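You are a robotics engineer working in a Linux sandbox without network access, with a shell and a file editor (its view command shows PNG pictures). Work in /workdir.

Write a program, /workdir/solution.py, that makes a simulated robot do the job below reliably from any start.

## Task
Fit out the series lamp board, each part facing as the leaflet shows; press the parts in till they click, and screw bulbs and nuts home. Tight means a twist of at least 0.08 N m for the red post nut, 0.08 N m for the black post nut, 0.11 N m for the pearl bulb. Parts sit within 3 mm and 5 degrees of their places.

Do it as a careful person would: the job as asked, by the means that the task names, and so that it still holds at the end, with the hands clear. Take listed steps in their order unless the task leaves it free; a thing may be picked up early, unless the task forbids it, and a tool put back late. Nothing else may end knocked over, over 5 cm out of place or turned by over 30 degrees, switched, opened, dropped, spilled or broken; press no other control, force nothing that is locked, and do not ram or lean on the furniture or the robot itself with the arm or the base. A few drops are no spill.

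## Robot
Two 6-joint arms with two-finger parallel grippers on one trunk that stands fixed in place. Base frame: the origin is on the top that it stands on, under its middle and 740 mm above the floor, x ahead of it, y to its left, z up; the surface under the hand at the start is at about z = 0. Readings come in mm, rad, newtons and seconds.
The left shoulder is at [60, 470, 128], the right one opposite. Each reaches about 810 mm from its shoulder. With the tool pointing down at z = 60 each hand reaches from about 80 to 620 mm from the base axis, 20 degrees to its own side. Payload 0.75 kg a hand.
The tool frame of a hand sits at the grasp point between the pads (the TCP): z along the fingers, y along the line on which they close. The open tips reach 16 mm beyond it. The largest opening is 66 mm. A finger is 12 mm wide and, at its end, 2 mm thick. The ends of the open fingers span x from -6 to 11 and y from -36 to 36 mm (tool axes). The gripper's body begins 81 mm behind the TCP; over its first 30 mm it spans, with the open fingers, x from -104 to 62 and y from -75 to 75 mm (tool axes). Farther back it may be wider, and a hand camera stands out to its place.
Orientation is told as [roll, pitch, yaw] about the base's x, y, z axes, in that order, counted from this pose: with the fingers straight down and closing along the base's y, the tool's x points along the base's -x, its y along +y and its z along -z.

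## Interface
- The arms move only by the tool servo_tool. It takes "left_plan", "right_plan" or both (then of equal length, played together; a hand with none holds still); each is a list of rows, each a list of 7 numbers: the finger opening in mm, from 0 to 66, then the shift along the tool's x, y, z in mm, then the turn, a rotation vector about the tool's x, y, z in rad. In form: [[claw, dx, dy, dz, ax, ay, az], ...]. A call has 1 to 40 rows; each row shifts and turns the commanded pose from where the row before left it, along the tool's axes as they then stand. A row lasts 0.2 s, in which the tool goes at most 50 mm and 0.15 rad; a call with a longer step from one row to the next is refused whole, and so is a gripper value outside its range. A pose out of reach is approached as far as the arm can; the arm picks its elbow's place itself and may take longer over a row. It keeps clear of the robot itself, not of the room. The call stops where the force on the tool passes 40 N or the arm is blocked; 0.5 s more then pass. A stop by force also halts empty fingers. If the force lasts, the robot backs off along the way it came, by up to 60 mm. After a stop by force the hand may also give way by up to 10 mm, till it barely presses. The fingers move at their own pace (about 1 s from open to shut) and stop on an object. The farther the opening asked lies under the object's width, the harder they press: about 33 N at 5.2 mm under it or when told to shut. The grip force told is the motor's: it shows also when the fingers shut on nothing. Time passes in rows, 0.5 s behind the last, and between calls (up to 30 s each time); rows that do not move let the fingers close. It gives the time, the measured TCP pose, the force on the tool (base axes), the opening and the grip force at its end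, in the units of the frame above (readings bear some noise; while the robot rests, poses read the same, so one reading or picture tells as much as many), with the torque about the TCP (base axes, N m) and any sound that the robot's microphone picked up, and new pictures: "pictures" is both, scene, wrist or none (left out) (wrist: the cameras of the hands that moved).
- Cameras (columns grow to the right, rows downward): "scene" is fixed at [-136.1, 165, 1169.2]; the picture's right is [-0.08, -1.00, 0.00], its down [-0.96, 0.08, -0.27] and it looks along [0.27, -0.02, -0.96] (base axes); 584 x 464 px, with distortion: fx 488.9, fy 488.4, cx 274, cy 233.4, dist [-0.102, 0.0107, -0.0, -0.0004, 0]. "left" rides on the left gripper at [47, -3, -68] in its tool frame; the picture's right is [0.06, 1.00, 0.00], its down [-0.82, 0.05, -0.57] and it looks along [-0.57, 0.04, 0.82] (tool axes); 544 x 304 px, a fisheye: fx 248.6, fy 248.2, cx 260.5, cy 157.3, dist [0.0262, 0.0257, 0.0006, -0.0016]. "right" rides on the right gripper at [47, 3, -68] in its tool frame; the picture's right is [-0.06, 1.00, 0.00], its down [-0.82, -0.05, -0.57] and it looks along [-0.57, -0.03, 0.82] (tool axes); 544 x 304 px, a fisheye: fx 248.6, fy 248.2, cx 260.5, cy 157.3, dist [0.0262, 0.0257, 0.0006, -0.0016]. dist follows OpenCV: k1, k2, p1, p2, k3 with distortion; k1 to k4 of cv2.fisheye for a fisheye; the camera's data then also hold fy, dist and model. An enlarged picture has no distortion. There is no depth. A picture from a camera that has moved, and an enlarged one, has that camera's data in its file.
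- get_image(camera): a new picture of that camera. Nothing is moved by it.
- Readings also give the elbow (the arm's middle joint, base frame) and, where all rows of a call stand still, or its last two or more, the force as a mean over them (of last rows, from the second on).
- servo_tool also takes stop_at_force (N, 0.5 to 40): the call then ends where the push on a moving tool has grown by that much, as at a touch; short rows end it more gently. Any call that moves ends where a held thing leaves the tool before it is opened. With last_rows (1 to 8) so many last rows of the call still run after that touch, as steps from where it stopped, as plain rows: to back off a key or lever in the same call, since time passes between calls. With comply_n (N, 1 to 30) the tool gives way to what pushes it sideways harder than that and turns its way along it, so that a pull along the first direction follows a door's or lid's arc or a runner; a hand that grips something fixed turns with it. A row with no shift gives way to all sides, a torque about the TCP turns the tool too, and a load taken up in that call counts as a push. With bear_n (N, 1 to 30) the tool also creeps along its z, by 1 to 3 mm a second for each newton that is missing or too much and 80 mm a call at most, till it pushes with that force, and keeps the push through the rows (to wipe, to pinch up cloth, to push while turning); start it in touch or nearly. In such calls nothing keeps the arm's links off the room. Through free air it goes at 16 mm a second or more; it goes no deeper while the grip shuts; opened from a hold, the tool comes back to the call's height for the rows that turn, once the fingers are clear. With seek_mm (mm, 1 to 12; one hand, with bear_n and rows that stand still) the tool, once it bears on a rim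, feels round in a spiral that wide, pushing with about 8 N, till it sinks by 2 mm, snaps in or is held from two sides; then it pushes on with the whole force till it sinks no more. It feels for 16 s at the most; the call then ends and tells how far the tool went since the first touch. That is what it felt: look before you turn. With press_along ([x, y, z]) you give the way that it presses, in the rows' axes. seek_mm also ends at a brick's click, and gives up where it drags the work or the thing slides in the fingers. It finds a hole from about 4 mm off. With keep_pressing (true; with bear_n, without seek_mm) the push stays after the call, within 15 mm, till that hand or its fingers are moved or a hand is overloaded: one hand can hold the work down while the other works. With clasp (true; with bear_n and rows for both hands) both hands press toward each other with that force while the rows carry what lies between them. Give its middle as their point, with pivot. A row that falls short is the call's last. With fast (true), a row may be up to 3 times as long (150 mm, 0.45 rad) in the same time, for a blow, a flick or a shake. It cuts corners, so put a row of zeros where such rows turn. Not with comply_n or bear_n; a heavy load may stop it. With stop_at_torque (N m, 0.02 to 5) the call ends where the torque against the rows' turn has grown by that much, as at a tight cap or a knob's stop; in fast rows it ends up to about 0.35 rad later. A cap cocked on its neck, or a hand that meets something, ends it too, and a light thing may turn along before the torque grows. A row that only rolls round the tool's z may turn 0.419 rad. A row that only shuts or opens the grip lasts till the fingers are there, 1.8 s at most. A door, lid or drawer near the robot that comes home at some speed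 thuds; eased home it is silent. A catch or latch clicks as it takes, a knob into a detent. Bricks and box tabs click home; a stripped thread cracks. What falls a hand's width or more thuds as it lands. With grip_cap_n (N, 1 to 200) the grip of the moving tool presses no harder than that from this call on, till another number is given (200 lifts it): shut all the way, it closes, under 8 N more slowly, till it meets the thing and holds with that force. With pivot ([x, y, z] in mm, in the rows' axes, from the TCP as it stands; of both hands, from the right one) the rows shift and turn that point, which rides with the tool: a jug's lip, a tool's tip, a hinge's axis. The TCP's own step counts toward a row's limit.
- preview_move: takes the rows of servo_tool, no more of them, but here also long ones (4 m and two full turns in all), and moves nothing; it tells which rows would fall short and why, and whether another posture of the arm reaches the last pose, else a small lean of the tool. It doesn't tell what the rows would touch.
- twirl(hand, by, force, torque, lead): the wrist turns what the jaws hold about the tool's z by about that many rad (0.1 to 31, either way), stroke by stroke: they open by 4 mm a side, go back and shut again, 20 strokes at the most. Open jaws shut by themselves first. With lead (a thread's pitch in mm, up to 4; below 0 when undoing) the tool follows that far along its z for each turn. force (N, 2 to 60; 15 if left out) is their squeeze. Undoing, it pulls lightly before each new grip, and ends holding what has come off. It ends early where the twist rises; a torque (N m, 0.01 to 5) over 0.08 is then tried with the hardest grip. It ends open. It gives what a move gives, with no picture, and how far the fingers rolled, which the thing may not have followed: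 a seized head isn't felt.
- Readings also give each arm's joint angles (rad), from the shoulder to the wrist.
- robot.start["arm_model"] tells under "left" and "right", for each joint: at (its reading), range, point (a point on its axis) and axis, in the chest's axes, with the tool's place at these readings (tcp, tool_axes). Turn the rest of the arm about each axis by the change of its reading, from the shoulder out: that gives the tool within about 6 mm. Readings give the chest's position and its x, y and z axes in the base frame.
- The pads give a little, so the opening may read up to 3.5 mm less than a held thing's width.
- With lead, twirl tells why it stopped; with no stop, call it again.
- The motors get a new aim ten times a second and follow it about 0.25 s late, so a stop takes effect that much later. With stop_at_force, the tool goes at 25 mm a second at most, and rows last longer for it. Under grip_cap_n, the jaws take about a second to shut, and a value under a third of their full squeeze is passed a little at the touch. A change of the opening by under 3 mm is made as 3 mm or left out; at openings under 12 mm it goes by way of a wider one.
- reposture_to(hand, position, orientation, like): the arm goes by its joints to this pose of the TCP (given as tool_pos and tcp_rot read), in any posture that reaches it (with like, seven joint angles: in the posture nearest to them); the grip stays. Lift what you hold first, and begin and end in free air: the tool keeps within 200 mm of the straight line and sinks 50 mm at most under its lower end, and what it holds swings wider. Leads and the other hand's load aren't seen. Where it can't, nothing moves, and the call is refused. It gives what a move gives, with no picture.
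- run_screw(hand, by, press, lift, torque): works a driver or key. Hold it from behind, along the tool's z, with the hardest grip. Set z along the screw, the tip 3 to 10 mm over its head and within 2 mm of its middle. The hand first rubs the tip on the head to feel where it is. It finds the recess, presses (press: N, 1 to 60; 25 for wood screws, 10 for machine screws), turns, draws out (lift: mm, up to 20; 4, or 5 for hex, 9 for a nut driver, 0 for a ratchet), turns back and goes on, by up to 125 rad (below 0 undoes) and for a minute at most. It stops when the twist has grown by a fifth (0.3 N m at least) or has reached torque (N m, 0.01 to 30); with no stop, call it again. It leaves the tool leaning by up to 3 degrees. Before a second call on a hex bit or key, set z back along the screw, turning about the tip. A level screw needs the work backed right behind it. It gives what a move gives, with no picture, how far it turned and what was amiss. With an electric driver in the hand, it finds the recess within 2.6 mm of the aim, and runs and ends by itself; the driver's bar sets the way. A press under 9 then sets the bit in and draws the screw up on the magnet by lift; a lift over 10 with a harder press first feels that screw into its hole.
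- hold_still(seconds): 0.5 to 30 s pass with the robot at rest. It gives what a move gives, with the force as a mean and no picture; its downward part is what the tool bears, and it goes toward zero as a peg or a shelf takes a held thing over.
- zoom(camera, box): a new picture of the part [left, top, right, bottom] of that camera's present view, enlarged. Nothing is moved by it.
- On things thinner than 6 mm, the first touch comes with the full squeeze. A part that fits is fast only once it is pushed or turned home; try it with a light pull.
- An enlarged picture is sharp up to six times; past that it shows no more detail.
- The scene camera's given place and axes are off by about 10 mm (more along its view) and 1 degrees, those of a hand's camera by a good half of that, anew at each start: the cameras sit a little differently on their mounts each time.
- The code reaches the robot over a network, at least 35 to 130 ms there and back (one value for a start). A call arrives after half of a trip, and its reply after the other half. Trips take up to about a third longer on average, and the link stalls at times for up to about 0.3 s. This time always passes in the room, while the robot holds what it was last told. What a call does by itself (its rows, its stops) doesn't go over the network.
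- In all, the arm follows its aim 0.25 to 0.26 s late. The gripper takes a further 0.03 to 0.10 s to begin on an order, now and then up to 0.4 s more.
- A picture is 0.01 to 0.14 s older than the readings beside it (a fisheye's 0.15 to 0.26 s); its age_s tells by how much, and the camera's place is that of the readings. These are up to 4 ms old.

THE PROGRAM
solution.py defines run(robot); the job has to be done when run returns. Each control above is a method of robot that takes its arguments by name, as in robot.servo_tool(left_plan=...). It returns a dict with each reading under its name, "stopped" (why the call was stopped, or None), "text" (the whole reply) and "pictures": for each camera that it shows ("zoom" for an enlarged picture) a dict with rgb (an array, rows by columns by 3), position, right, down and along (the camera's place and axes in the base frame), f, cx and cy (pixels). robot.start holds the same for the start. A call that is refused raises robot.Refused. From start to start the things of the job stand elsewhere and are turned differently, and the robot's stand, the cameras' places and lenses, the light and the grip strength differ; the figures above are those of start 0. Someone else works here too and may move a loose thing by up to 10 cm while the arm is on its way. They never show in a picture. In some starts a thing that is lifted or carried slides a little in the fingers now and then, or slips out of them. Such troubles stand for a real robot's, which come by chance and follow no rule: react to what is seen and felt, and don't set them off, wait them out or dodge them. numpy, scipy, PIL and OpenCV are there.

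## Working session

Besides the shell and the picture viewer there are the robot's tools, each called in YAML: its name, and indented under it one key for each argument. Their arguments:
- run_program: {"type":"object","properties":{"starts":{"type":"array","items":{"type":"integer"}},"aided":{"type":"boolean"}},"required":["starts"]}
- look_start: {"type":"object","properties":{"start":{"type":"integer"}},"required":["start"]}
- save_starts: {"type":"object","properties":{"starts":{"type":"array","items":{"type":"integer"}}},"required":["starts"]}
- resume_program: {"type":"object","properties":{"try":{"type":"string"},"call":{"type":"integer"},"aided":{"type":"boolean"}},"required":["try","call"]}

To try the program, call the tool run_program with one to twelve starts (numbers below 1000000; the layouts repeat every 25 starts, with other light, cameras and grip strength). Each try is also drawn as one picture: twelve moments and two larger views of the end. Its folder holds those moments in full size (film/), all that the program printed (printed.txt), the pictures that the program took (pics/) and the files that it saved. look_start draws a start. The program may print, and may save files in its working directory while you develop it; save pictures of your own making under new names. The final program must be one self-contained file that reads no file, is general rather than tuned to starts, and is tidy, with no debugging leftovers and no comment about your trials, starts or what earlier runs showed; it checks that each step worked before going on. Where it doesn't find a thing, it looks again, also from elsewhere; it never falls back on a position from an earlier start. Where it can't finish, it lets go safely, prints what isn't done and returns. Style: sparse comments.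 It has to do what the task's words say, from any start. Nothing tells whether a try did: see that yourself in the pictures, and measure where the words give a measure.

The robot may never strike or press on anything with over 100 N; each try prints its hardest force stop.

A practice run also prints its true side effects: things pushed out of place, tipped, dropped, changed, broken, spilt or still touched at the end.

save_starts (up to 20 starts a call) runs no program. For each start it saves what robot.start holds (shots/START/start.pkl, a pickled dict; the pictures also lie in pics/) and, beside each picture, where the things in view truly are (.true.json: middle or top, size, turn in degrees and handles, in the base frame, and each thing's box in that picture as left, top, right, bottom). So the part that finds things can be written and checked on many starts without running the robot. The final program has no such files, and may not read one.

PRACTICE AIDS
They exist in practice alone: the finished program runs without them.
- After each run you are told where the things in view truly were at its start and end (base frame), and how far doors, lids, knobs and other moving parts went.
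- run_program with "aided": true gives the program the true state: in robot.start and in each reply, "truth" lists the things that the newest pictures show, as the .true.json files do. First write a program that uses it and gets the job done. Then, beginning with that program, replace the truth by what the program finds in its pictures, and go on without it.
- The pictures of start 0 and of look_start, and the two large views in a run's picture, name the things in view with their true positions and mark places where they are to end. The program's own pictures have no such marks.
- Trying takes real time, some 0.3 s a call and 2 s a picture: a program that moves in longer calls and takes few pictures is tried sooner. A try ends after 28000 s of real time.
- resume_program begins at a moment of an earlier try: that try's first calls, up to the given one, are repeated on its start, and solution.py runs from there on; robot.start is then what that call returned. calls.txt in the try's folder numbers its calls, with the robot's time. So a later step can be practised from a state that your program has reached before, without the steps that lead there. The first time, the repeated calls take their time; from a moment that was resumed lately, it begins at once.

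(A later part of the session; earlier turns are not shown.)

```bash
cd /workdir && cat src/d_models.py src/j_plan.py
```

```text
# ---------------------------------------------------------------- the board, its parts and the fingers

TOP = 48.0


def board_solids():
    S = [box(360, 200, 0, TOP, "wood", lines=[1], uprights=False), decal(rect(110.2, 40.2, TOP, 110, -62), "cream")]
    S += [decal(rect(19.6, 34.6, TOP, x, -62), "pit") for x in (-135, -107, -79, -51)]
    S += [decal(rect(41.6, 34.6, TOP, -12, -62), "pit"), decal(ring(42.5, TOP, 68, 63), "pit"),
          decal(rect(38.6, 38.6, TOP, 138, 63), "pit")]
    for x in (-140, -70, 0):
        S += [drum(52, TOP, 55.6, "cream", x, 63), drum(38, 55.6, 76, "cream", x, 63, lines=[1]),
              decal(ring(26.6, 76, x, 63), "well")]
    for x in (-135, -60):
        S += [box(53.7, 25.7, TOP, 59.7, "white", x, 4), decal(rect(34.6, 12.6, 59.7, x, 4), "pit")]
    S += [drum(5, TOP, 58, "steel", 20, 4, 12, lines=[], uprights=False)]
    S += [decal(ring(2.4, TOP, 20 + 19 * np.sin(a), 4 + 19 * np.cos(a), 10), "white") for a in 0.698 * np.arange(4)]
    for x, colour in ((85, "red"), (140, "black")):
        stud = [ring(d, z, x, 4, 12) for d, z in ((6, 53), (6, 63), (4, 65))]
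        S += [drum(21, TOP, 53, colour, x, 4), Solid(stud, "brass", lines=[0, 2])]
    return S


def module_solids(extra=0.0):
    body = [rect(22 + extra, 39.9, 12.5), rect(22 + extra, 39.9, 21.9), rect(19.5 + extra, 37.7, 24)]
    return [box(19 + extra, 34, 0, 11, "black", lines=[], uprights=False), box(26 + extra, 46, 11, 12.5, "white"),
            Solid(body, "white")]


def switch_solids():
    def sloped(corners):
        return corners + np.outer(26.05 + 0.113 * corners[:, 1], UP)

    return module_solids() + [Solid([rect(16, 31.4, 23), sloped(rect(16, 31.4, 0))], "white", lines=[1]),
                              Solid([sloped(rect(8, 3.7, z, 0, 11.65)) for z in (-0.1, 0.25)], "red", [1], False)]


def socket_solids():
    holes = ((7.1, 0, 10.5), (5.4, 9.5, -9), (5.4, -9.5, -9))
    return module_solids(22) + [decal(ring(d, 24, x, y, 16), "bore") for d, x, y in holes]


def cover_solids():
    ends = [-92.0] + [x + s * 11.3 for x in (-67, -39, -11, 17) for s in (-1, 1)] + [33.7, 78.3, 92.0]
    bars = [(184, 8.7, 0, s * 24.65) for s in (1, -1)] + [(b - a, 40.6, (a + b) / 2, 0) for a, b in zip(ends[::2], ends[1::2])]
    return [box(w, l, 0, 9, "teal", x, y, lines=[1], uprights=False, walls="shade") for w, l, x, y in bars]


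def voltmeter_solids():
    return [drum(42, 0, 12, "black", lines=[], uprights=False),
            Solid([ring(50.4, 12), ring(50.4, 23.9), ring(48.3, 25.2)], "black"),
            decal(ring(43.8, 25.2, n=40), "cream"), box(26, 7.8, 25.2, 25.9, "black", 0, -11.8)]


def ammeter_solids():
    return [box(38, 38, 0, 12, "black", lines=[], uprights=False), box(47.8, 47.8, 11.8, 25.3, "black"),
            decal(rect(42.8, 42.8, 26), "cream"), decal(rect(25.5, 7.8, 26.15, 0, -11.4), "black")]


def knob_solids():
    return [drum(26, 0, 10, "black", walls="shade"), Solid([ring(26, 10), ring(23, 18)], "black", lines=[1]),
            decal(rect(2.3, 9.5, 18, 0, 6.7), "white")]


def fuse_solids():
    return [box(34, 12, 0, 9, "brass", lines=[], uprights=False), cushion(46, 18, 8.6, 15, 1.3, "white"),
            cushion(36, 14, 14.7, 28.8, 2.05, "white")]


def rack_solids():
    return [box(220, 50, 0, 20, "beech")] + [decal(ring(28.6, 20, x), "pit") for x in (-75, 0, 75)]


def bulb_solids():
    globe = [ring(44.4 * np.cos(a), 52.7 + 22.2 * np.sin(a)) for a in np.radians(np.linspace(-42, 86, 11))]
    return [Solid([ring(22, 0), ring(24.6, 2), ring(24.6, 23.6)], "steel", lines=[0, 1]),
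            Solid([ring(25.8, 23.6), ring(32.5, 37.8)], "white", lines=[0]), Solid(globe, "white", lines=range(1, 11))]


def nut_solids(colour):
    return [drum(16.6, 0, 17, colour), decal(ring(6.3, 17, n=16), "bore")]


def finger_solids(opening):
    sections = ((35.8, 17.3, -30, -0.7, 13.25), (10, 1.55, 16, 3, 0.68))
    fingers = [Solid([rect(w, l, z, x, s * (opening / 2 + y)) for w, l, z, x, y in sections], "finger", lines=[1])
               for s in (1, -1)]
    return fingers + [box(137, 145, -34, -30, "finger", -51.5, s * (opening / 2 + 77.5), lines=[], uprights=False)
                      for s in (1, -1)]


class Kind:
    """A sort of thing, the ways to hold it, and its places on the board.

    It looks the same after a turn by `period` (0: any turn). Its bottom meets the board at the height `entry` and
    is home at `seat`. A grip is (turn, width, height of the contact, length of finger beyond the contact); a thread
    is (pitch, turns from end to end, twist that counts as tight in N m).
    """

    def __init__(self, name, solids, hue, period=2 * np.pi, grips=(), places=(), entry=TOP, seat=TOP, thread=None):
        self.name, self.hue, self.period, self.grips, self.places = name, hue, period, grips, places
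        self.entry, self.seat, self.thread = entry, seat, thread
        self.hover = 6.0 if hue == "teal" else 3.0
        corners = np.concatenate([s.rings.reshape(-1, 3) for s in solids])
        self.size = np.r_[2 * np.abs(corners[:, :2]).max(0), corners[:, 2].max()]
        self.middle = UP * self.size[2] / 2
        self.round = len(solids[0].rings[0]) > 4
        self.shape = Shape(solids, float(np.clip(self.size.max() / 55, 0.4, 1.5)))
        self.corners = np.r_[rect(*self.size[:2], 0), rect(*self.size)]

    def yaws(self, step):
        return np.arange(0, max(self.period - 1e-6, 1e-6), step)

    def lookalike_turns(self):
        """The turns after which only its marks tell a difference."""
        return [] if self.round else self.yaws(np.pi / 2 if abs(self.size[0] - self.size[1]) < 5 else np.pi)[1:]


def square_grips(across_y, across_x, height):
    return [(k * np.pi / 2, across_x if k % 2 else across_y, height, 4.0) for k in range(4)]


def round_grips(width, height, depth, count=16):
    return [(k * 2 * np.pi / count, width, height, depth) for k in range(count)]


SWITCH = Kind("switch module", switch_solids(), "light", grips=square_grips(40, 22, 18.5),
              places=[(-135, -62), (-107, -62), (-79, -62)], seat=37)
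PILOT = Kind("pilot lamp module", module_solids() + [box(16.8, 32.8, 24, 25.3, "red")], "light", np.pi,
             square_grips(40, 22, 18.5), [(-51, -62)], seat=37)
SOCKET = Kind("three-pin module", socket_solids(), "light", grips=square_grips(40, 44, 18.5), places=[(-12, -62)],
              seat=37)
COVER = Kind("cover plate", cover_solids(), "teal", grips=[(0, 58, 5.5, 3), (np.pi, 58, 5.5, 3)],
             places=[(-68, -62)], entry=61)
VOLTMETER = Kind("voltmeter", voltmeter_solids(), "light", grips=round_grips(50.4, 19, 4.5), places=[(68, 63)], seat=36)
AMMETER = Kind("ammeter", ammeter_solids(), "light", grips=square_grips(48, 48, 19), places=[(138, 63)], seat=36)
KNOB = Kind("knob", knob_solids(), "dark", grips=round_grips(26, 7.5, 4), places=[(20, 4)], entry=58, seat=48)
FUSE = Kind("fuse carrier", fuse_solids(), "light", np.pi, square_grips(14, 36, 21.5), [(-135, 4), (-60, 4)],
            entry=60, seat=51)
RED_NUT = Kind("red nut", nut_solids("red"), "red", 0, round_grips(16.6, 10, 5), [(85, 4)], 65, 53, (1.0, 6, 0.08))
BLACK_NUT = Kind("black nut", nut_solids("black"), "dark", 0, round_grips(16.6, 10, 5), [(140, 4)], 65, 53, (1.0, 6, 0.08))
BULB = Kind("bulb", bulb_solids(), "light", 0, round_grips(44, 52.5, 14) + round_grips(44, 52.5, 26),
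            [(-70, 63), (-140, 63), (0, 63)], 76, 56.5, (3.6, 2.5, 0.11))
RACK = Kind("rack", rack_solids(), "yellow", np.pi)

STEPS = [[SWITCH, PILOT, SOCKET], [COVER], [VOLTMETER, AMMETER], [KNOB, FUSE], [RED_NUT, BLACK_NUT], [BULB]]
KINDS = [kind for step in STEPS for kind in step] + [RACK]
LEAFLET = Shape([box(1, 420, 0, 297, "white").moved(twist([0, 0, 0, 0, np.pi / 6, 0]))], 8.0)


# ---------------------------------------------------------------- choosing grasps and ways

class Grasp:
    """The tool's pose T in a part's axes, leaning about the line on which the fingers close."""

    def __init__(self, kind, turned, width, height, depth, lean):
        if kind is not BULB:
            height += max(0.0, depth * (np.cos(lean) - 1) + 5 * abs(np.sin(lean)))
        self.T = (flat(0, 0, turned, height) @ pose(rot=turn((0, lean, 0)) @ DOWN_AXES)
                  @ shift(x=0 if kind.thread else -2, z=depth - TIP[2]))
        self.width, self.lean, self.depth = width, lean, depth
        self.opening = min(66.0, width + 16)
        self.cost = 60 * abs(lean) + 1.2 * max(depth - 14, 0)


@lru_cache
def grasps_of(kind):
    return [Grasp(kind, *grip, lean) for grip in kind.grips for lean in (0, 0.2, -0.2, 0.4, -0.4)]


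class Route:
    """One carry: an arm, its grasp, and the part's pose at the end, on the board or on the table."""

    def __init__(self, cost, arm, grasp, goal, final):
        self.cost, self.arm, self.grasp, self.goal, self.final = cost, arm, grasp, goal, final


class Room:
    """What is known to stand where."""

    def __init__(self, arms):
        self.arms = arms
        self.board = self.leaflet = None
        self.things, self.fitted = [], []
        self.solids = board_solids()
        self.shape = Shape(self.solids, 2.0)

    def add_fitted(self, kind, place):
        self.fitted.append((kind, place))
        self.solids += [s.moved(flat(*place, 0, kind.seat)) for s in kind.shape.solids]
        self.shape = Shape(self.solids, 2.0)

    def blocks(self, without=None):
        """All obstacles but the robot itself; the board's body comes first."""
        blocks = [] if self.board is None else blocks_of(self.solids, self.board)
        if self.leaflet is not None:
            blocks += [Block(self.leaflet @ twist([0, 0, 0, 0, np.pi / 6, 0]) @ shift(z=150), (4, 214, 152)),
                       Block(self.leaflet @ shift(100, 0, 40), (80, 214, 40))]
        return blocks + [thing.block() for thing in self.things if thing is not without]

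    def is_table(self, p):
        """Whether a point lies over the open table."""
        x, y, _ = (np.inf,) * 3 if self.leaflet is None else apply(inv(self.leaflet), p)
        return x < -22 or abs(y) > 215

    def own_blocks(self):
        bases = [arm.shoulder for arm in self.arms]
        mast = np.mean(bases, 0) - (60, 0, 0)
        return [post(p, r, h) for p in bases for r, h in ((100, 70), (60, 170))] + [post(mast, 52, 70), post(mast, 28, 900)]

    def rate(self, arm, T, opening, blocks, own, ground=0.0, least=3.0, ample=14.0):
        """The cost of standing at T: infinite where the arm can't, or where the hand would touch something."""
        stretch = arm.stretch(T)
        if stretch > FULL_STRETCH - 2:
            return np.inf
        points = apply(T, hand_points(opening))
        if points[:, 2].min() < ground + 0.5:
            return np.inf
        clear = gap(points, blocks, ample)
        if clear < least:
            return np.inf
        q = arm.calibration.joints(T)
        margin = np.minimum(q - JOINT_RANGE[:, 0], JOINT_RANGE[:, 1] - q).min()
        clear_of_self = gap(points, own, 26.0)
        if margin < 0.16 or clear_of_self < 4:
            return np.inf
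        return (60 * (1 - clear / ample) ** 2 + 0.15 * (26 - clear_of_self) ** 2 + 0.025 * max(stretch - 560, 0) ** 2
                + 1.5 * abs(q[5]))

    def rate_place(self, arm, kind, place, H, width):
        """The cost of holding a part at its place, with its pose H in the tool's axes, and that pose of the part."""
        own, blocks = self.own_blocks(), self.blocks()[1:]
        best = (np.inf, None)
        for yaw in np.arange(0, 6.28, kind.period or np.pi / 8):
            S = self.board @ flat(*place, yaw, kind.seat)
            T = S @ inv(H)
            entering = arm.stretch(shift(z=kind.entry - kind.seat) @ T)
            if entering < FULL_STRETCH + 1:
                cost = self.rate(arm, T, min(width + 8, 66.0), blocks, own, TOP, 0.3, 5.0) + max(entering - 590, 0)
                best = min(best, (cost, S), key=lambda entry: entry[0])
        return best

    def endings(self, kind, place):
        """The routes that end at a place of the board, cheapest first, without their beginnings."""
        routes, known = [], {}
        for arm in self.arms:
            for grasp in grasps_of(kind):
                if kind.thread and grasp.lean:
                    continue
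                key = (arm, grasp.depth if kind.thread else grasp)
                if key not in known:
                    known[key] = grasp, self.rate_place(arm, kind, place, inv(grasp.T), grasp.width)
                first, (cost, S) = known[key]
                if cost < np.inf:
                    routes.append(Route(cost + grasp.cost, arm, grasp, S @ first.T @ inv(grasp.T), True))
        return sorted(routes, key=lambda route: route.cost)

    def direct_routes(self, thing, endings):
        blocks, own, routes = self.blocks(thing), self.own_blocks(), []
        for end in endings:
            T = thing.T @ end.grasp.T
            cost = self.rate(end.arm, T, end.grasp.opening, blocks, own)
            if cost < np.inf:
                spin = abs(end.arm.joints(T)[5] - end.arm.joints(end.goal @ end.grasp.T)[5])
                routes.append(Route(cost + end.cost + spin, end.arm, end.grasp, end.goal, True))
        return sorted(routes, key=lambda route: route.cost)

    def free_spots(self, thing, arms):
        """Empty spots of the table, the handiest for all the given arms first."""
        x, y = np.meshgrid(np.arange(0, 480, 20.0), np.arange(-500, 501, 20.0))
        spots = np.c_[x.ravel(), y.ravel(), np.full(x.size, 8.0)]
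        clear = np.min([block.distance(spots) for block in self.blocks(thing) + self.own_blocks()], 0)
        clear -= thing.kind.size[:2].min() / 2
        reach = np.array([np.linalg.norm(spots[:, :2] - arm.shoulder[:2], axis=1) for arm in arms])
        cost = (np.maximum(reach.max(0) - 540, 0) + np.maximum(260 - reach.min(0), 0) + 1.5 * np.maximum(55 - clear, 0)
                + 0.03 * np.linalg.norm(spots[:, :2] - thing.T[:2, 3], axis=1))
        return [spots[k, :2] for k in np.argsort(cost) if clear[k] > 18 and reach[:, k].max() < 680]

    def relay_routes(self, thing, endings):
        """Routes that stand the thing on the table, where one of the endings can take it up."""
        kind, blocks, own = thing.kind, self.blocks(thing), self.own_blocks()
        beginnings = [(self.rate(arm, thing.T @ grasp.T, grasp.opening, blocks, own) + grasp.cost, arm, grasp)
                      for arm in self.arms for grasp in grasps_of(kind)]
        beginnings = sorted((b for b in beginnings if b[0] < np.inf), key=lambda b: b[0])
        routes = []
        for first in self.arms:
            for second in self.arms:
                begins = [b for b in beginnings if b[1] is first][:14]
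                ends = [end for end in endings if end.arm is second][:16]
                if not begins or not ends:
                    continue
                for k, spot in enumerate(self.free_spots(thing, (first, second))[:60]):
                    if k >= 8 and min((r.cost for r in routes), default=np.inf) < begins[0][0] + ends[0].cost + 20 + k:
                        break
                    for yaw in np.arange(12) * np.pi / 6:
                        Q = flat(*spot, yaw)
                        if gap(apply(Q, kind.shape.points[::6]), blocks + own, 15.0) < 15:
                            continue
                        a, grasp = self.cheapest(first, Q, [(b[0], b[2]) for b in begins], blocks, own)
                        if a < np.inf:
                            b, _ = self.cheapest(second, Q, [(end.cost, end.grasp) for end in ends], blocks, own)
                            if b < np.inf:
                                routes.append(Route(a + b, first, grasp, Q, False))
        return sorted(routes, key=lambda route: route.cost)

    def cheapest(self, arm, P, offers, blocks, own):
        """The least of the offers (cost, grasp), sorted by cost, with the cost of that grasp at P added."""
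        best = (np.inf, None)
        for cost, grasp in offers:
            if cost >= best[0]:
                break
            total = cost + self.rate(arm, P @ grasp.T, grasp.opening, blocks, own, least=8.0)
            best = min(best, (total, grasp), key=lambda entry: entry[0])
        return best

    def crossing(self, arm, goal, load=None):
        """Joint angles that lead up, across and down to `goal`; `load` holds points of what is carried."""
        points = hand_points(max(round(arm.opening), round(arm.claw)))
        points = points if load is None else np.r_[points, load]
        blocks, start, best = self.blocks(), arm.tool, (-np.inf, None)
        own = self.own_blocks()
        for floor, draw in ((92, 0), (92, 70), (125, 0), (150, 0), (150, 70), (150, 150), (200, 0), (200, 150), (270, 150)):
            lifted = [shift(z=max(0, floor - apply(T, points)[:, 2].min())) @ T for T in (start, goal)]
            a, b = (arm.joints(T) for T in lifted)
            middle = arm.calibration.tool((a + b) / 2)
            inward = -draw * unit((middle[:3, 3] - arm.shoulder) * (1, 1, 0))
            bulge = arm.joints(shift(*inward) @ middle) - (a + b) / 2
            n = int(max(np.abs(b - a).max() / 0.125, np.abs(b - a)[:3].sum() / 0.1)) + 2
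            steps = np.cumsum(np.r_[0.5, np.ones(n - 2), 0.5]) / (n - 1)
            across = [a + t * (b - a) + np.sin(np.pi * t) * bulge * (draw > 0) for t in steps]
            swept = [apply(arm.calibration.tool(q), points) for q in across]
            ends = min(gap(swept[0], own, 24.0), gap(swept[-1], own, 24.0))
            clear = min(min(gap(p, blocks, 20.0), gap(p, own, 24.0) - ends + 20, p[:, 2].min() - 62) for p in swept)
            if clear > best[0]:
                best = (clear, arm.line(lifted[0], 40.0) + across + arm.line(goal, 20.0, lifted[1]))
            if clear >= 16:
                break
        dbg("      crossing", floor, draw, best[0], len(best[1]))
        return best[1]
```

```bash
cd /workdir && cat src/i_detect.py dev/e11.py dev/hooks.py mk.sh res.sh
```

```text
# ---------------------------------------------------------------- finding things in a picture

TABLE = np.array([[-70.0, -610.0], [680.0, 610.0]])


def on_plane(view, camera, uv, z=0.0):
    """Where the pixels' rays meet the level z; far away for rays that miss it."""
    rays = view.rays(uv) @ camera[:3, :3].T
    return camera[:3, 3] + rays * ((z - camera[2, 3]) / np.minimum(rays[:, 2], -1e-3))[:, None]


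def from_above(view, camera, z, cell):
    """The picture laid out on the level z over the table: its colours, which cells are in view, and their places."""
    x, y = np.meshgrid(*(np.arange(a, b, cell) for a, b in TABLE.T), indexing="ij")
    places = np.stack([x, y, np.full_like(x, z)], -1)
    P = apply(inv(camera), places)
    uv = view.project(P)
    return view.sample(uv), view.inside(uv) & (P[..., 2] > 0.3 * np.linalg.norm(P, axis=-1)), places


def table_colour(view, camera):
    colours, seen, _ = from_above(view, camera, 0.0, 8.0)
    colours = colours[seen]
    grey = colours[(colours.max(1) < 1.45 * colours.min(1)) & (colours.mean(1) > 55) & (colours.mean(1) < 200)]
    return np.median(grey, 0) if len(grey) > 20 else PALETTE[MATERIAL["table"]]


def find_board(view, camera, shape, others=()):
    """The board's fit in the camera's axes, sought all over the table by the colour of its wood."""
    cell = 5.0
    colours, seen, places = from_above(view, camera, TOP, cell)
    r, g, b = np.moveaxis(colours / table_colour(view, camera), -1, 0)
    wood = seen & (r > 1.25 * g) & (r > 1.4 * b) & (r < 2.6 * g)
    bare = seen & (np.abs(np.log((r + 0.01) / (b + 0.01))) < 0.15) & (g > 0.7) & (g < 1.3)
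    votes = wood.astype(np.float32) - bare
    grid = np.stack(np.meshgrid(*[np.arange(-42, 43) * cell] * 2, indexing="ij"), -1)
    best = (0.0, np.eye(4))
    for yaw in np.arange(0, np.pi, np.pi / 60):
        inside = (np.abs(grid @ turn((0, 0, yaw))[:2, :2]) < (180, 100)).all(-1)
        total = cv2.filter2D(votes, -1, inside.astype(np.float32), borderType=cv2.BORDER_CONSTANT)
        k = np.unravel_index(total.argmax(), total.shape)
        if total[k] > best[0]:
            best = (total[k], flat(*places[k][:2], yaw))
    guesses = [inv(camera) @ best[1] @ flat(0, 0, yaw) for yaw in (0, np.pi)]
    reach = 45 * view.f[0] / max(norm(guesses[0][:3, 3]), 100)
    fits = [find_pose(view, shape, T, np.array([30, 30, 20, 0.03, 0.03, 0.08]), reach, others, about=(0, 0, TOP))
            for T in guesses]
    return max(fits, key=lambda fit: fit.score)


def find_leaflet(view, camera):
    """The leaflet's pose by the white of its lower and side margins, and how plainly they show."""
    light = (view.image / table_colour(view, camera)).min(2)
    lean = twist([0, 0, 0, 0, np.pi / 6, 0])
    along, up = np.linspace(-200, 200, 25), np.linspace(10, 200, 12)
    border = [((y, 4), (y, -10)) for y in along] + [((s * 206, z), (s * 220, z)) for z in up for s in (1, -1)]
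    border = apply(lean, np.pad(np.array(border), ((0, 0), (0, 0), (1, 0))))
    x, y = np.meshgrid(np.arange(380, 680, 5.0), np.arange(-330, 330, 5.0))
    spots = np.c_[x.ravel(), y.ravel(), np.zeros(x.size)]
    best = (0.0, None)
    for yaw in np.linspace(-0.08, 0.08, 5):
        uv = view.project(apply(inv(camera), spots[:, None, None] + border @ turn((0, 0, yaw)).T))
        u, v = np.moveaxis(np.clip(np.round(uv), 0, view.size - 1).astype(int), -1, 0)
        inner, outer = np.moveaxis(light[v, u], -1, 0)
        score = (np.clip((inner - outer) / 0.3, -0.3, 1) * (inner > 1.25) * view.inside(uv).all(-1)).mean(1)
        if score.max() > best[0]:
            best = (float(score.max()), flat(*spots[score.argmax(), :2], yaw))
    return best


HUE_OF = {"white": "light", "cream": "light", "black": "dark", "bore": "dark", "red": "red", "teal": "teal",
          "beech": "yellow"}


def levels(view, camera):
    """The picture's colours as multiples of the table's nearby."""
    level = view.image / table_colour(view, camera)
    mean = level.mean(2)
    bare = (level.max(2) < 1.2 * level.min(2)) & (mean > 0.65) & (mean < 1.25)
    small = cv2.resize(np.dstack([mean * bare, bare]).astype(np.float32), (32, 32), interpolation=cv2.INTER_AREA)
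    small = cv2.GaussianBlur(small, (0, 0), 2.5)
    return level / cv2.resize((small[..., 0] + 0.02) / (small[..., 1] + 0.02), tuple(view.size))[..., None]


def hues(level, lax=0.0):
    """Masks of the parts' colours; lax ones allow for glare and shade."""
    r, g, b = np.moveaxis(level, -1, 0)
    return {"light": (level.min(-1) > 1.22 - 0.22 * lax) & (r < 1.3 * g),
            "dark": (level.max(-1) < 0.66 + 0.34 * lax) & ((g < 1.35 * r) & (r < 1.5 * g) | (lax > 0)),
            "red": (r > (1.9 - 0.72 * lax) * g) & (r > 0.6 - 0.3 * lax),
            "teal": np.minimum(g, b) > (1.3 - 0.15 * lax) * r,
            "yellow": (g > 1.3 * b) & (r > 1.08 * g) & (r < 1.5 * g)}


def likeness(view, level, kind, T, others, cells=72):
    """How well a thing's colours show where the pose T puts them, and nowhere round about."""
    uv = view.project(apply(T, kind.shape.points))
    if view.inside(uv, 0).mean() < 0.85:
        return 0.0
    pad = 0.2 * np.ptp(uv, axis=0).min()
    grid = np.stack(np.meshgrid(*np.linspace(uv.min(0) - pad, uv.max(0) + pad, cells).T), -1).reshape(-1, 2)
    rays = view.rays(grid)
    depth, material, normal = kind.shape.cast(inv(T)[:3, 3], rays @ T[:3, :3])
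    plain = view.inside(grid, 0)
    for other, To in others:
        plain &= other.cast(inv(To)[:3, 3], rays @ To[:3, :3])[0] >= depth
    if plain[material >= 0].sum() < 0.6 * (material >= 0).sum():
        return 0.0
    colours = level[tuple(np.clip(np.round(grid), 0, view.size - 1).astype(int).T[::-1])]
    masks, shares = hues(colours, 1.0), []
    masks["dark"] |= colours.max(1) < 0.75 * np.percentile(colours.max(1), 90)
    for name, hue in HUE_OF.items():
        own = ndimage.binary_erosion((material == MATERIAL[name]).reshape(cells, -1)).ravel()
        own &= plain & (normal[:, 2] > 0.5) & (normal @ T[2, :3] < -0.3)
        if own.sum() >= 3:
            blots = hues(colours)["dark"][own].mean() if name == "white" else 0.0
            shares.append(masks[hue][own].mean() - 4 * blots)
    outside = plain & ~ndimage.binary_dilation((material >= 0).reshape(cells, -1), iterations=2).ravel()
    spill = hues(colours, -0.6 * (kind.hue == "dark"))[kind.hue][outside].sum() / max((material >= 0).sum(), 1)
    return float(np.clip(min(shares, default=0.0) / 0.8, 0, 1) * np.exp(-3 * spill))


def covered(view, others):
    """The pixels that known shapes take up."""
    mask = np.zeros(view.rgb.shape[:2], np.uint8)
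    for shape, T in others:
        for solid in shape.solids:
            P = apply(T, solid.rings.reshape(-1, 3))
            if P[:, 2].min() > 5:
                cv2.fillConvexPoly(mask, cv2.convexHull(np.clip(view.project(P), -1e4, 1e4).astype(np.int32)), 1)
    return mask > 0


def patches(view, camera, level, others):
    """The patches of colour on the table that may be things: their area, hue, middle pixel and direction."""
    free = ~covered(view, others)
    for hue, mask in hues(level).items():
        mask = cv2.morphologyEx((mask & free).astype(np.uint8), cv2.MORPH_OPEN, np.ones((2, 2)))
        for contour in cv2.findContours(mask, cv2.RETR_EXTERNAL, cv2.CHAIN_APPROX_NONE)[0]:
            hull = cv2.convexHull(contour)
            middle, size, angle = cv2.minAreaRect(on_plane(view, camera, hull, 15.0)[:, :2].astype(np.float32))
            if len(contour) > 20 and (TABLE[0] < middle).all() and (middle < TABLE[1]).all() and min(size) > 9:
                yaw = np.radians(angle) + (np.pi / 2 if size[1] > size[0] else 0)
                yield cv2.contourArea(hull), hue, view.project(apply(inv(camera), np.r_[middle, 15.0])), yaw


def identify(view, camera, level, others, guesses, reach=12.0):
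    """The thing that best explains the picture, out of guesses (kind, pose in the room) up to `reach` mm off."""

    def spread(kind):
        return np.array([reach, reach, 5, 0.02, 0.02, 0.15 if kind.period else 0.001])

    def judge(kind, start, prior, pixels):
        fit = fit_pose(view, kind.shape, start, spread(kind), pixels, prior, others, about=kind.middle)
        like = likeness(view, level, kind, fit.T, others) if fit.score > 0.3 else 0.0
        return Thing(kind, camera @ fit.T, fit.score * (0.2 + 0.8 * like), fit)

    ranked, tried, best = [], [], None
    for kind, P in guesses:
        T = inv(camera) @ P
        line = Outline(view, kind.shape, T, (), limit=70)
        if len(line) >= 20:
            shifts, grain = likely_shifts(view, line, T, max(reach * view.f[0] / norm(T[:3, 3]), 4), 1)
            ranked += [(score, kind, T, line, pixels, grain) for score, pixels in shifts]
    ranked.sort(key=lambda entry: -entry[0])
    for score, kind, T, line, pixels, grain in ranked:
        tried.append(kind)
        if tried.count(kind) <= 3 and score > 0.7 * ranked[0][0]:
            thing = judge(kind, shifted(view, line, T, pixels, spread(kind), kind.middle), T, 3.0 * grain + 2)
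            first = thing.T
            for yaw in kind.lookalike_turns() if tried.count(kind) == 1 and thing.fit.score > 0.4 else ():
                turned = inv(camera) @ first @ flat(0, 0, yaw)
                thing = max(thing, judge(kind, turned, turned, 4.0), key=lambda thing: thing.quality)
            if best is None or thing.quality > best.quality:
                best = thing
    return best


def find_things(view, camera, others, known=(), kinds=KINDS):
    """The things standing on the table in a picture, but for those already known there."""
    level, found = levels(view, camera), []
    for area, hue, pixel, yaw in sorted(patches(view, camera, level, others), key=lambda patch: -patch[0]):
        u, v = np.clip(pixel, 0, view.size - 1).astype(int)
        if covered(view, [(thing.kind.shape, inv(camera) @ thing.T) for thing in [*known, *found]])[v, u]:
            continue
        guesses = []
        for kind in kinds:
            x, y, _ = on_plane(view, camera, pixel, 0.7 * kind.size[2])[0]
            uv = view.project(apply(inv(camera) @ flat(x, y, yaw), kind.shape.points[::3]))
            if kind.hue == hue and 0.3 < area / cv2.contourArea(cv2.convexHull(uv.astype(np.float32))) < 2.2:
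                guesses += [(kind, flat(x, y, yaw + a)) for a in kind.yaws(np.pi if kind.size[0] > 100 else np.pi / 12)]
        thing = identify(view, camera, level, others, guesses)
        if thing and thing.quality > 0.4:
            x, y, _ = on_plane(view, camera, view.project(apply(inv(camera), thing.middle)), thing.kind.middle[2])[0]
            found.append(Thing(thing.kind, flat(x, y, yaw_of(thing.T)), thing.quality))
    return found


ONLY=None
LIMIT=6
BLOB=None
class Abort(BaseException): pass
_dbg=dbg; _n=[0]
def dbg(*a):
    _dbg(*a)
    if a[0]=='  SETBACK':
        _n[0]+=1
        if _n[0]>=LIMIT: raise Abort()
def run(robot):
    j=None
    try:
        if BLOB: j=revive(robot,BLOB)
        else:
            j=Fitter(Counter(robot)); j.get_bearings(); checkpoint(j,'survey')
            j.survey(KINDS)
        for step in STEPS:
            for kind in step:
                for place in kind.places:
                    if ONLY and kind not in ONLY or (kind,place) in j.room.fitted: continue
                    checkpoint(j,f'{kind.name} {place}')
                    try: j.fit_part(kind,place)
                    except Defeat as why:
                        print('failed',kind.name,why); dbg('  DEFEAT',why)
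                        if j.load and not j.load.lost: raise Abort()
        j.make_way(None); checkpoint(j,'end')
    except Abort: print('aborted')
    finally: print('setbacks',_n[0]); dump(j and j.robot)

import pickle as _pk, time as _tm, io as _io, base64 as _b64, zlib as _zl
LOG=[]; _OUT=[]; TRACK=[]; _T0=_tm.time(); CHECK={}
def dbg(*a):
    if isinstance(a[0],str) and a[0].strip()=='crossing' and a[3]>=16: return
    with np.printoptions(suppress=True,precision=2,linewidth=200): _OUT.append(' '.join(f'{v:.2f}' if isinstance(v,float) else str(v) for v in a))
def dbg_heard(r):
    if r.get('heard'): dbg('      HEARD',r['heard'],r['clock'])
def deg(v): return np.asarray(v)*[1,1,1,57.3,57.3,57.3]
def said(r): return ' | '.join(l for l in r['text'].split('\n') if not l.startswith(('left_','right_','chest','truth')) and 'joints allow' not in l)[:220]
def track(a,start,way,heading,rest,n):
    TRACK.append(dict(side=a.name,start=start,prev=way[-2] if len(way)>1 else start,goal=way[-1],aim=a.chain.inverse(a.aim),q=a.q,heading=heading,rest=rest,n=n,miss=(a.tool-a.calibration.tool(way[-1]))[:3,3],claw=a.claw))
_vi=View.__init__
def _vi2(self,pic): _vi(self,pic); self.pic=pic
View.__init__=_vi2
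def keep(tag,view,**kw): LOG.append(dict(tag=tag,pic=view.pic,**kw)); return len(LOG)-1
class Counter:
    def __init__(s,r,n=0): s._r=r; s.n=n; s.start=r.start; s.Refused=r.Refused; s.clock=0; s.wait=0
    def __getattr__(s,k):
        f=getattr(s._r,k)
        def g(**kw):
            s.n+=1; t=_tm.time()
            try: r=f(**kw)
            finally: s.wait+=_tm.time()-t
            s.clock=r.get('clock',s.clock); return r
        return g
def state_of(j):
    def lens(v): return {k:(np.zeros(x.shape,np.uint8) if k=='rgb' else x) for k,x in v.pic.items()}
    arms=[dict(side=a.name,lens=lens(a.lens),x=a.calibration.x,mount=a.calibration.told_mount,reply={k:v for k,v in a.reply.items() if k not in('pictures','truth')},
        **{k:getattr(a,k) for k in ('claw','aim','heading','bias','moved','q','read','opening')}) for a in j.arms]
    r=j.room
    return dict(arms=arms,scene=lens(j.scene.lens),camera=j.scene.camera,board=r.board,leaflet=r.leaflet,things=[(t.kind.name,t.T,t.quality) for t in r.things],
        fitted=[(k.name,p) for k,p in r.fitted],working=j.working and j.working.name,n=j.robot.n)
def checkpoint(j,tag):
    if j.load is None: CHECK[j.robot.n]=_zl.compress(_pk.dumps(state_of(j)))
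    dbg('==',tag,'call',j.robot.n,'clock',j.robot.clock)
def revive(robot,blob):
    d=_pk.loads(_zl.decompress(_b64.b64decode(blob))); NK={k.name:k for k in KINDS}; robot=Counter(robot,d['n'])
    j=Fitter.__new__(Fitter); j.robot=robot; j.load=None; j.arms=[]
    j.scene=Eye.__new__(Eye); j.scene.robot,j.scene.name,j.scene.lens,j.scene.camera=robot,'scene',View(d['scene']),d['camera']
    for e in d['arms']:
        a=Arm.__new__(Arm); a.robot,a.name,a.lens=robot,e['side'],View(e['lens']); a.chain=Chain(a.name); a.calibration=Calibration(a.chain,e['mount']); a.calibration.x=e['x']
        a.knows_fingers,a.clicked=True,False
        for k in ('claw','aim','heading','bias','moved','q','read','opening','reply'): setattr(a,k,e[k])
        j.arms.append(a)
    r=j.room=Room(j.arms); r.board,r.leaflet=d['board'],d['leaflet']; r.things=[Thing(NK[k],T,q) for k,T,q in d['things']]
    for k,p in d['fitted']: r.add_fitted(NK[k],p)
    j.working=next((a for a in j.arms if a.name==d['working']),None)
    return j
def dump(robot=None):
    _pk.dump(LOG,open('log.pkl','wb')); _pk.dump(TRACK,open('track.pkl','wb')); _pk.dump(CHECK,open('check.pkl','wb')); open('dbg.txt','w').write('\n'.join(_OUT)+'\n')
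    print('real',round(_tm.time()-_T0),'in calls',robot and round(robot.wait))
def dbg_peek(j,arm,site):
    if 'truth' not in j.robot.start: return
    r=j.robot.get_image(camera=arm.name); tr=r.get('truth'); tr=tr['things'] if isinstance(tr,dict) else tr
    n=keep('peek',View(r['pictures'][arm.name]),cam=arm.camera,site=site,op=arm.opening,mount=arm.calibration.mount(),board=j.room.board)
    dbg('        peek',n,'tq',arm.reply[arm.name+'_ft_torque'],'F',arm.reply[arm.name+'_force'],[(x['name'][:6],x['centre'],x['yaw'],x.get('tilt')) for x in tr if 'board' in x['name'] or 'bulb' in x['name'] and x['centre'][2]>50])
#!/bin/bash
cat src/[a-y]_*.py dev/hooks.py "$@" > solution.py; python3 -m py_compile solution.py && wc -l solution.py
#!/bin/bash
# ./res.sh RUNDIR CALL [ONLY-list]  -> solution.py resuming from that checkpoint
python3 - "$@" <<'PY'
import sys,pickle,base64
s=open('dev/e11.py').read()
s=s.replace('BLOB=None','BLOB='+repr(base64.b64encode(pickle.load(open(f'runs/{sys.argv[1]}/check.pkl','rb'))[int(sys.argv[2])]).decode()))
if len(sys.argv)>3: s=s.replace('ONLY=None','ONLY='+sys.argv[3])
open('/tmp/e.py','w').write(s)
PY
./mk.sh /tmp/e.py
```

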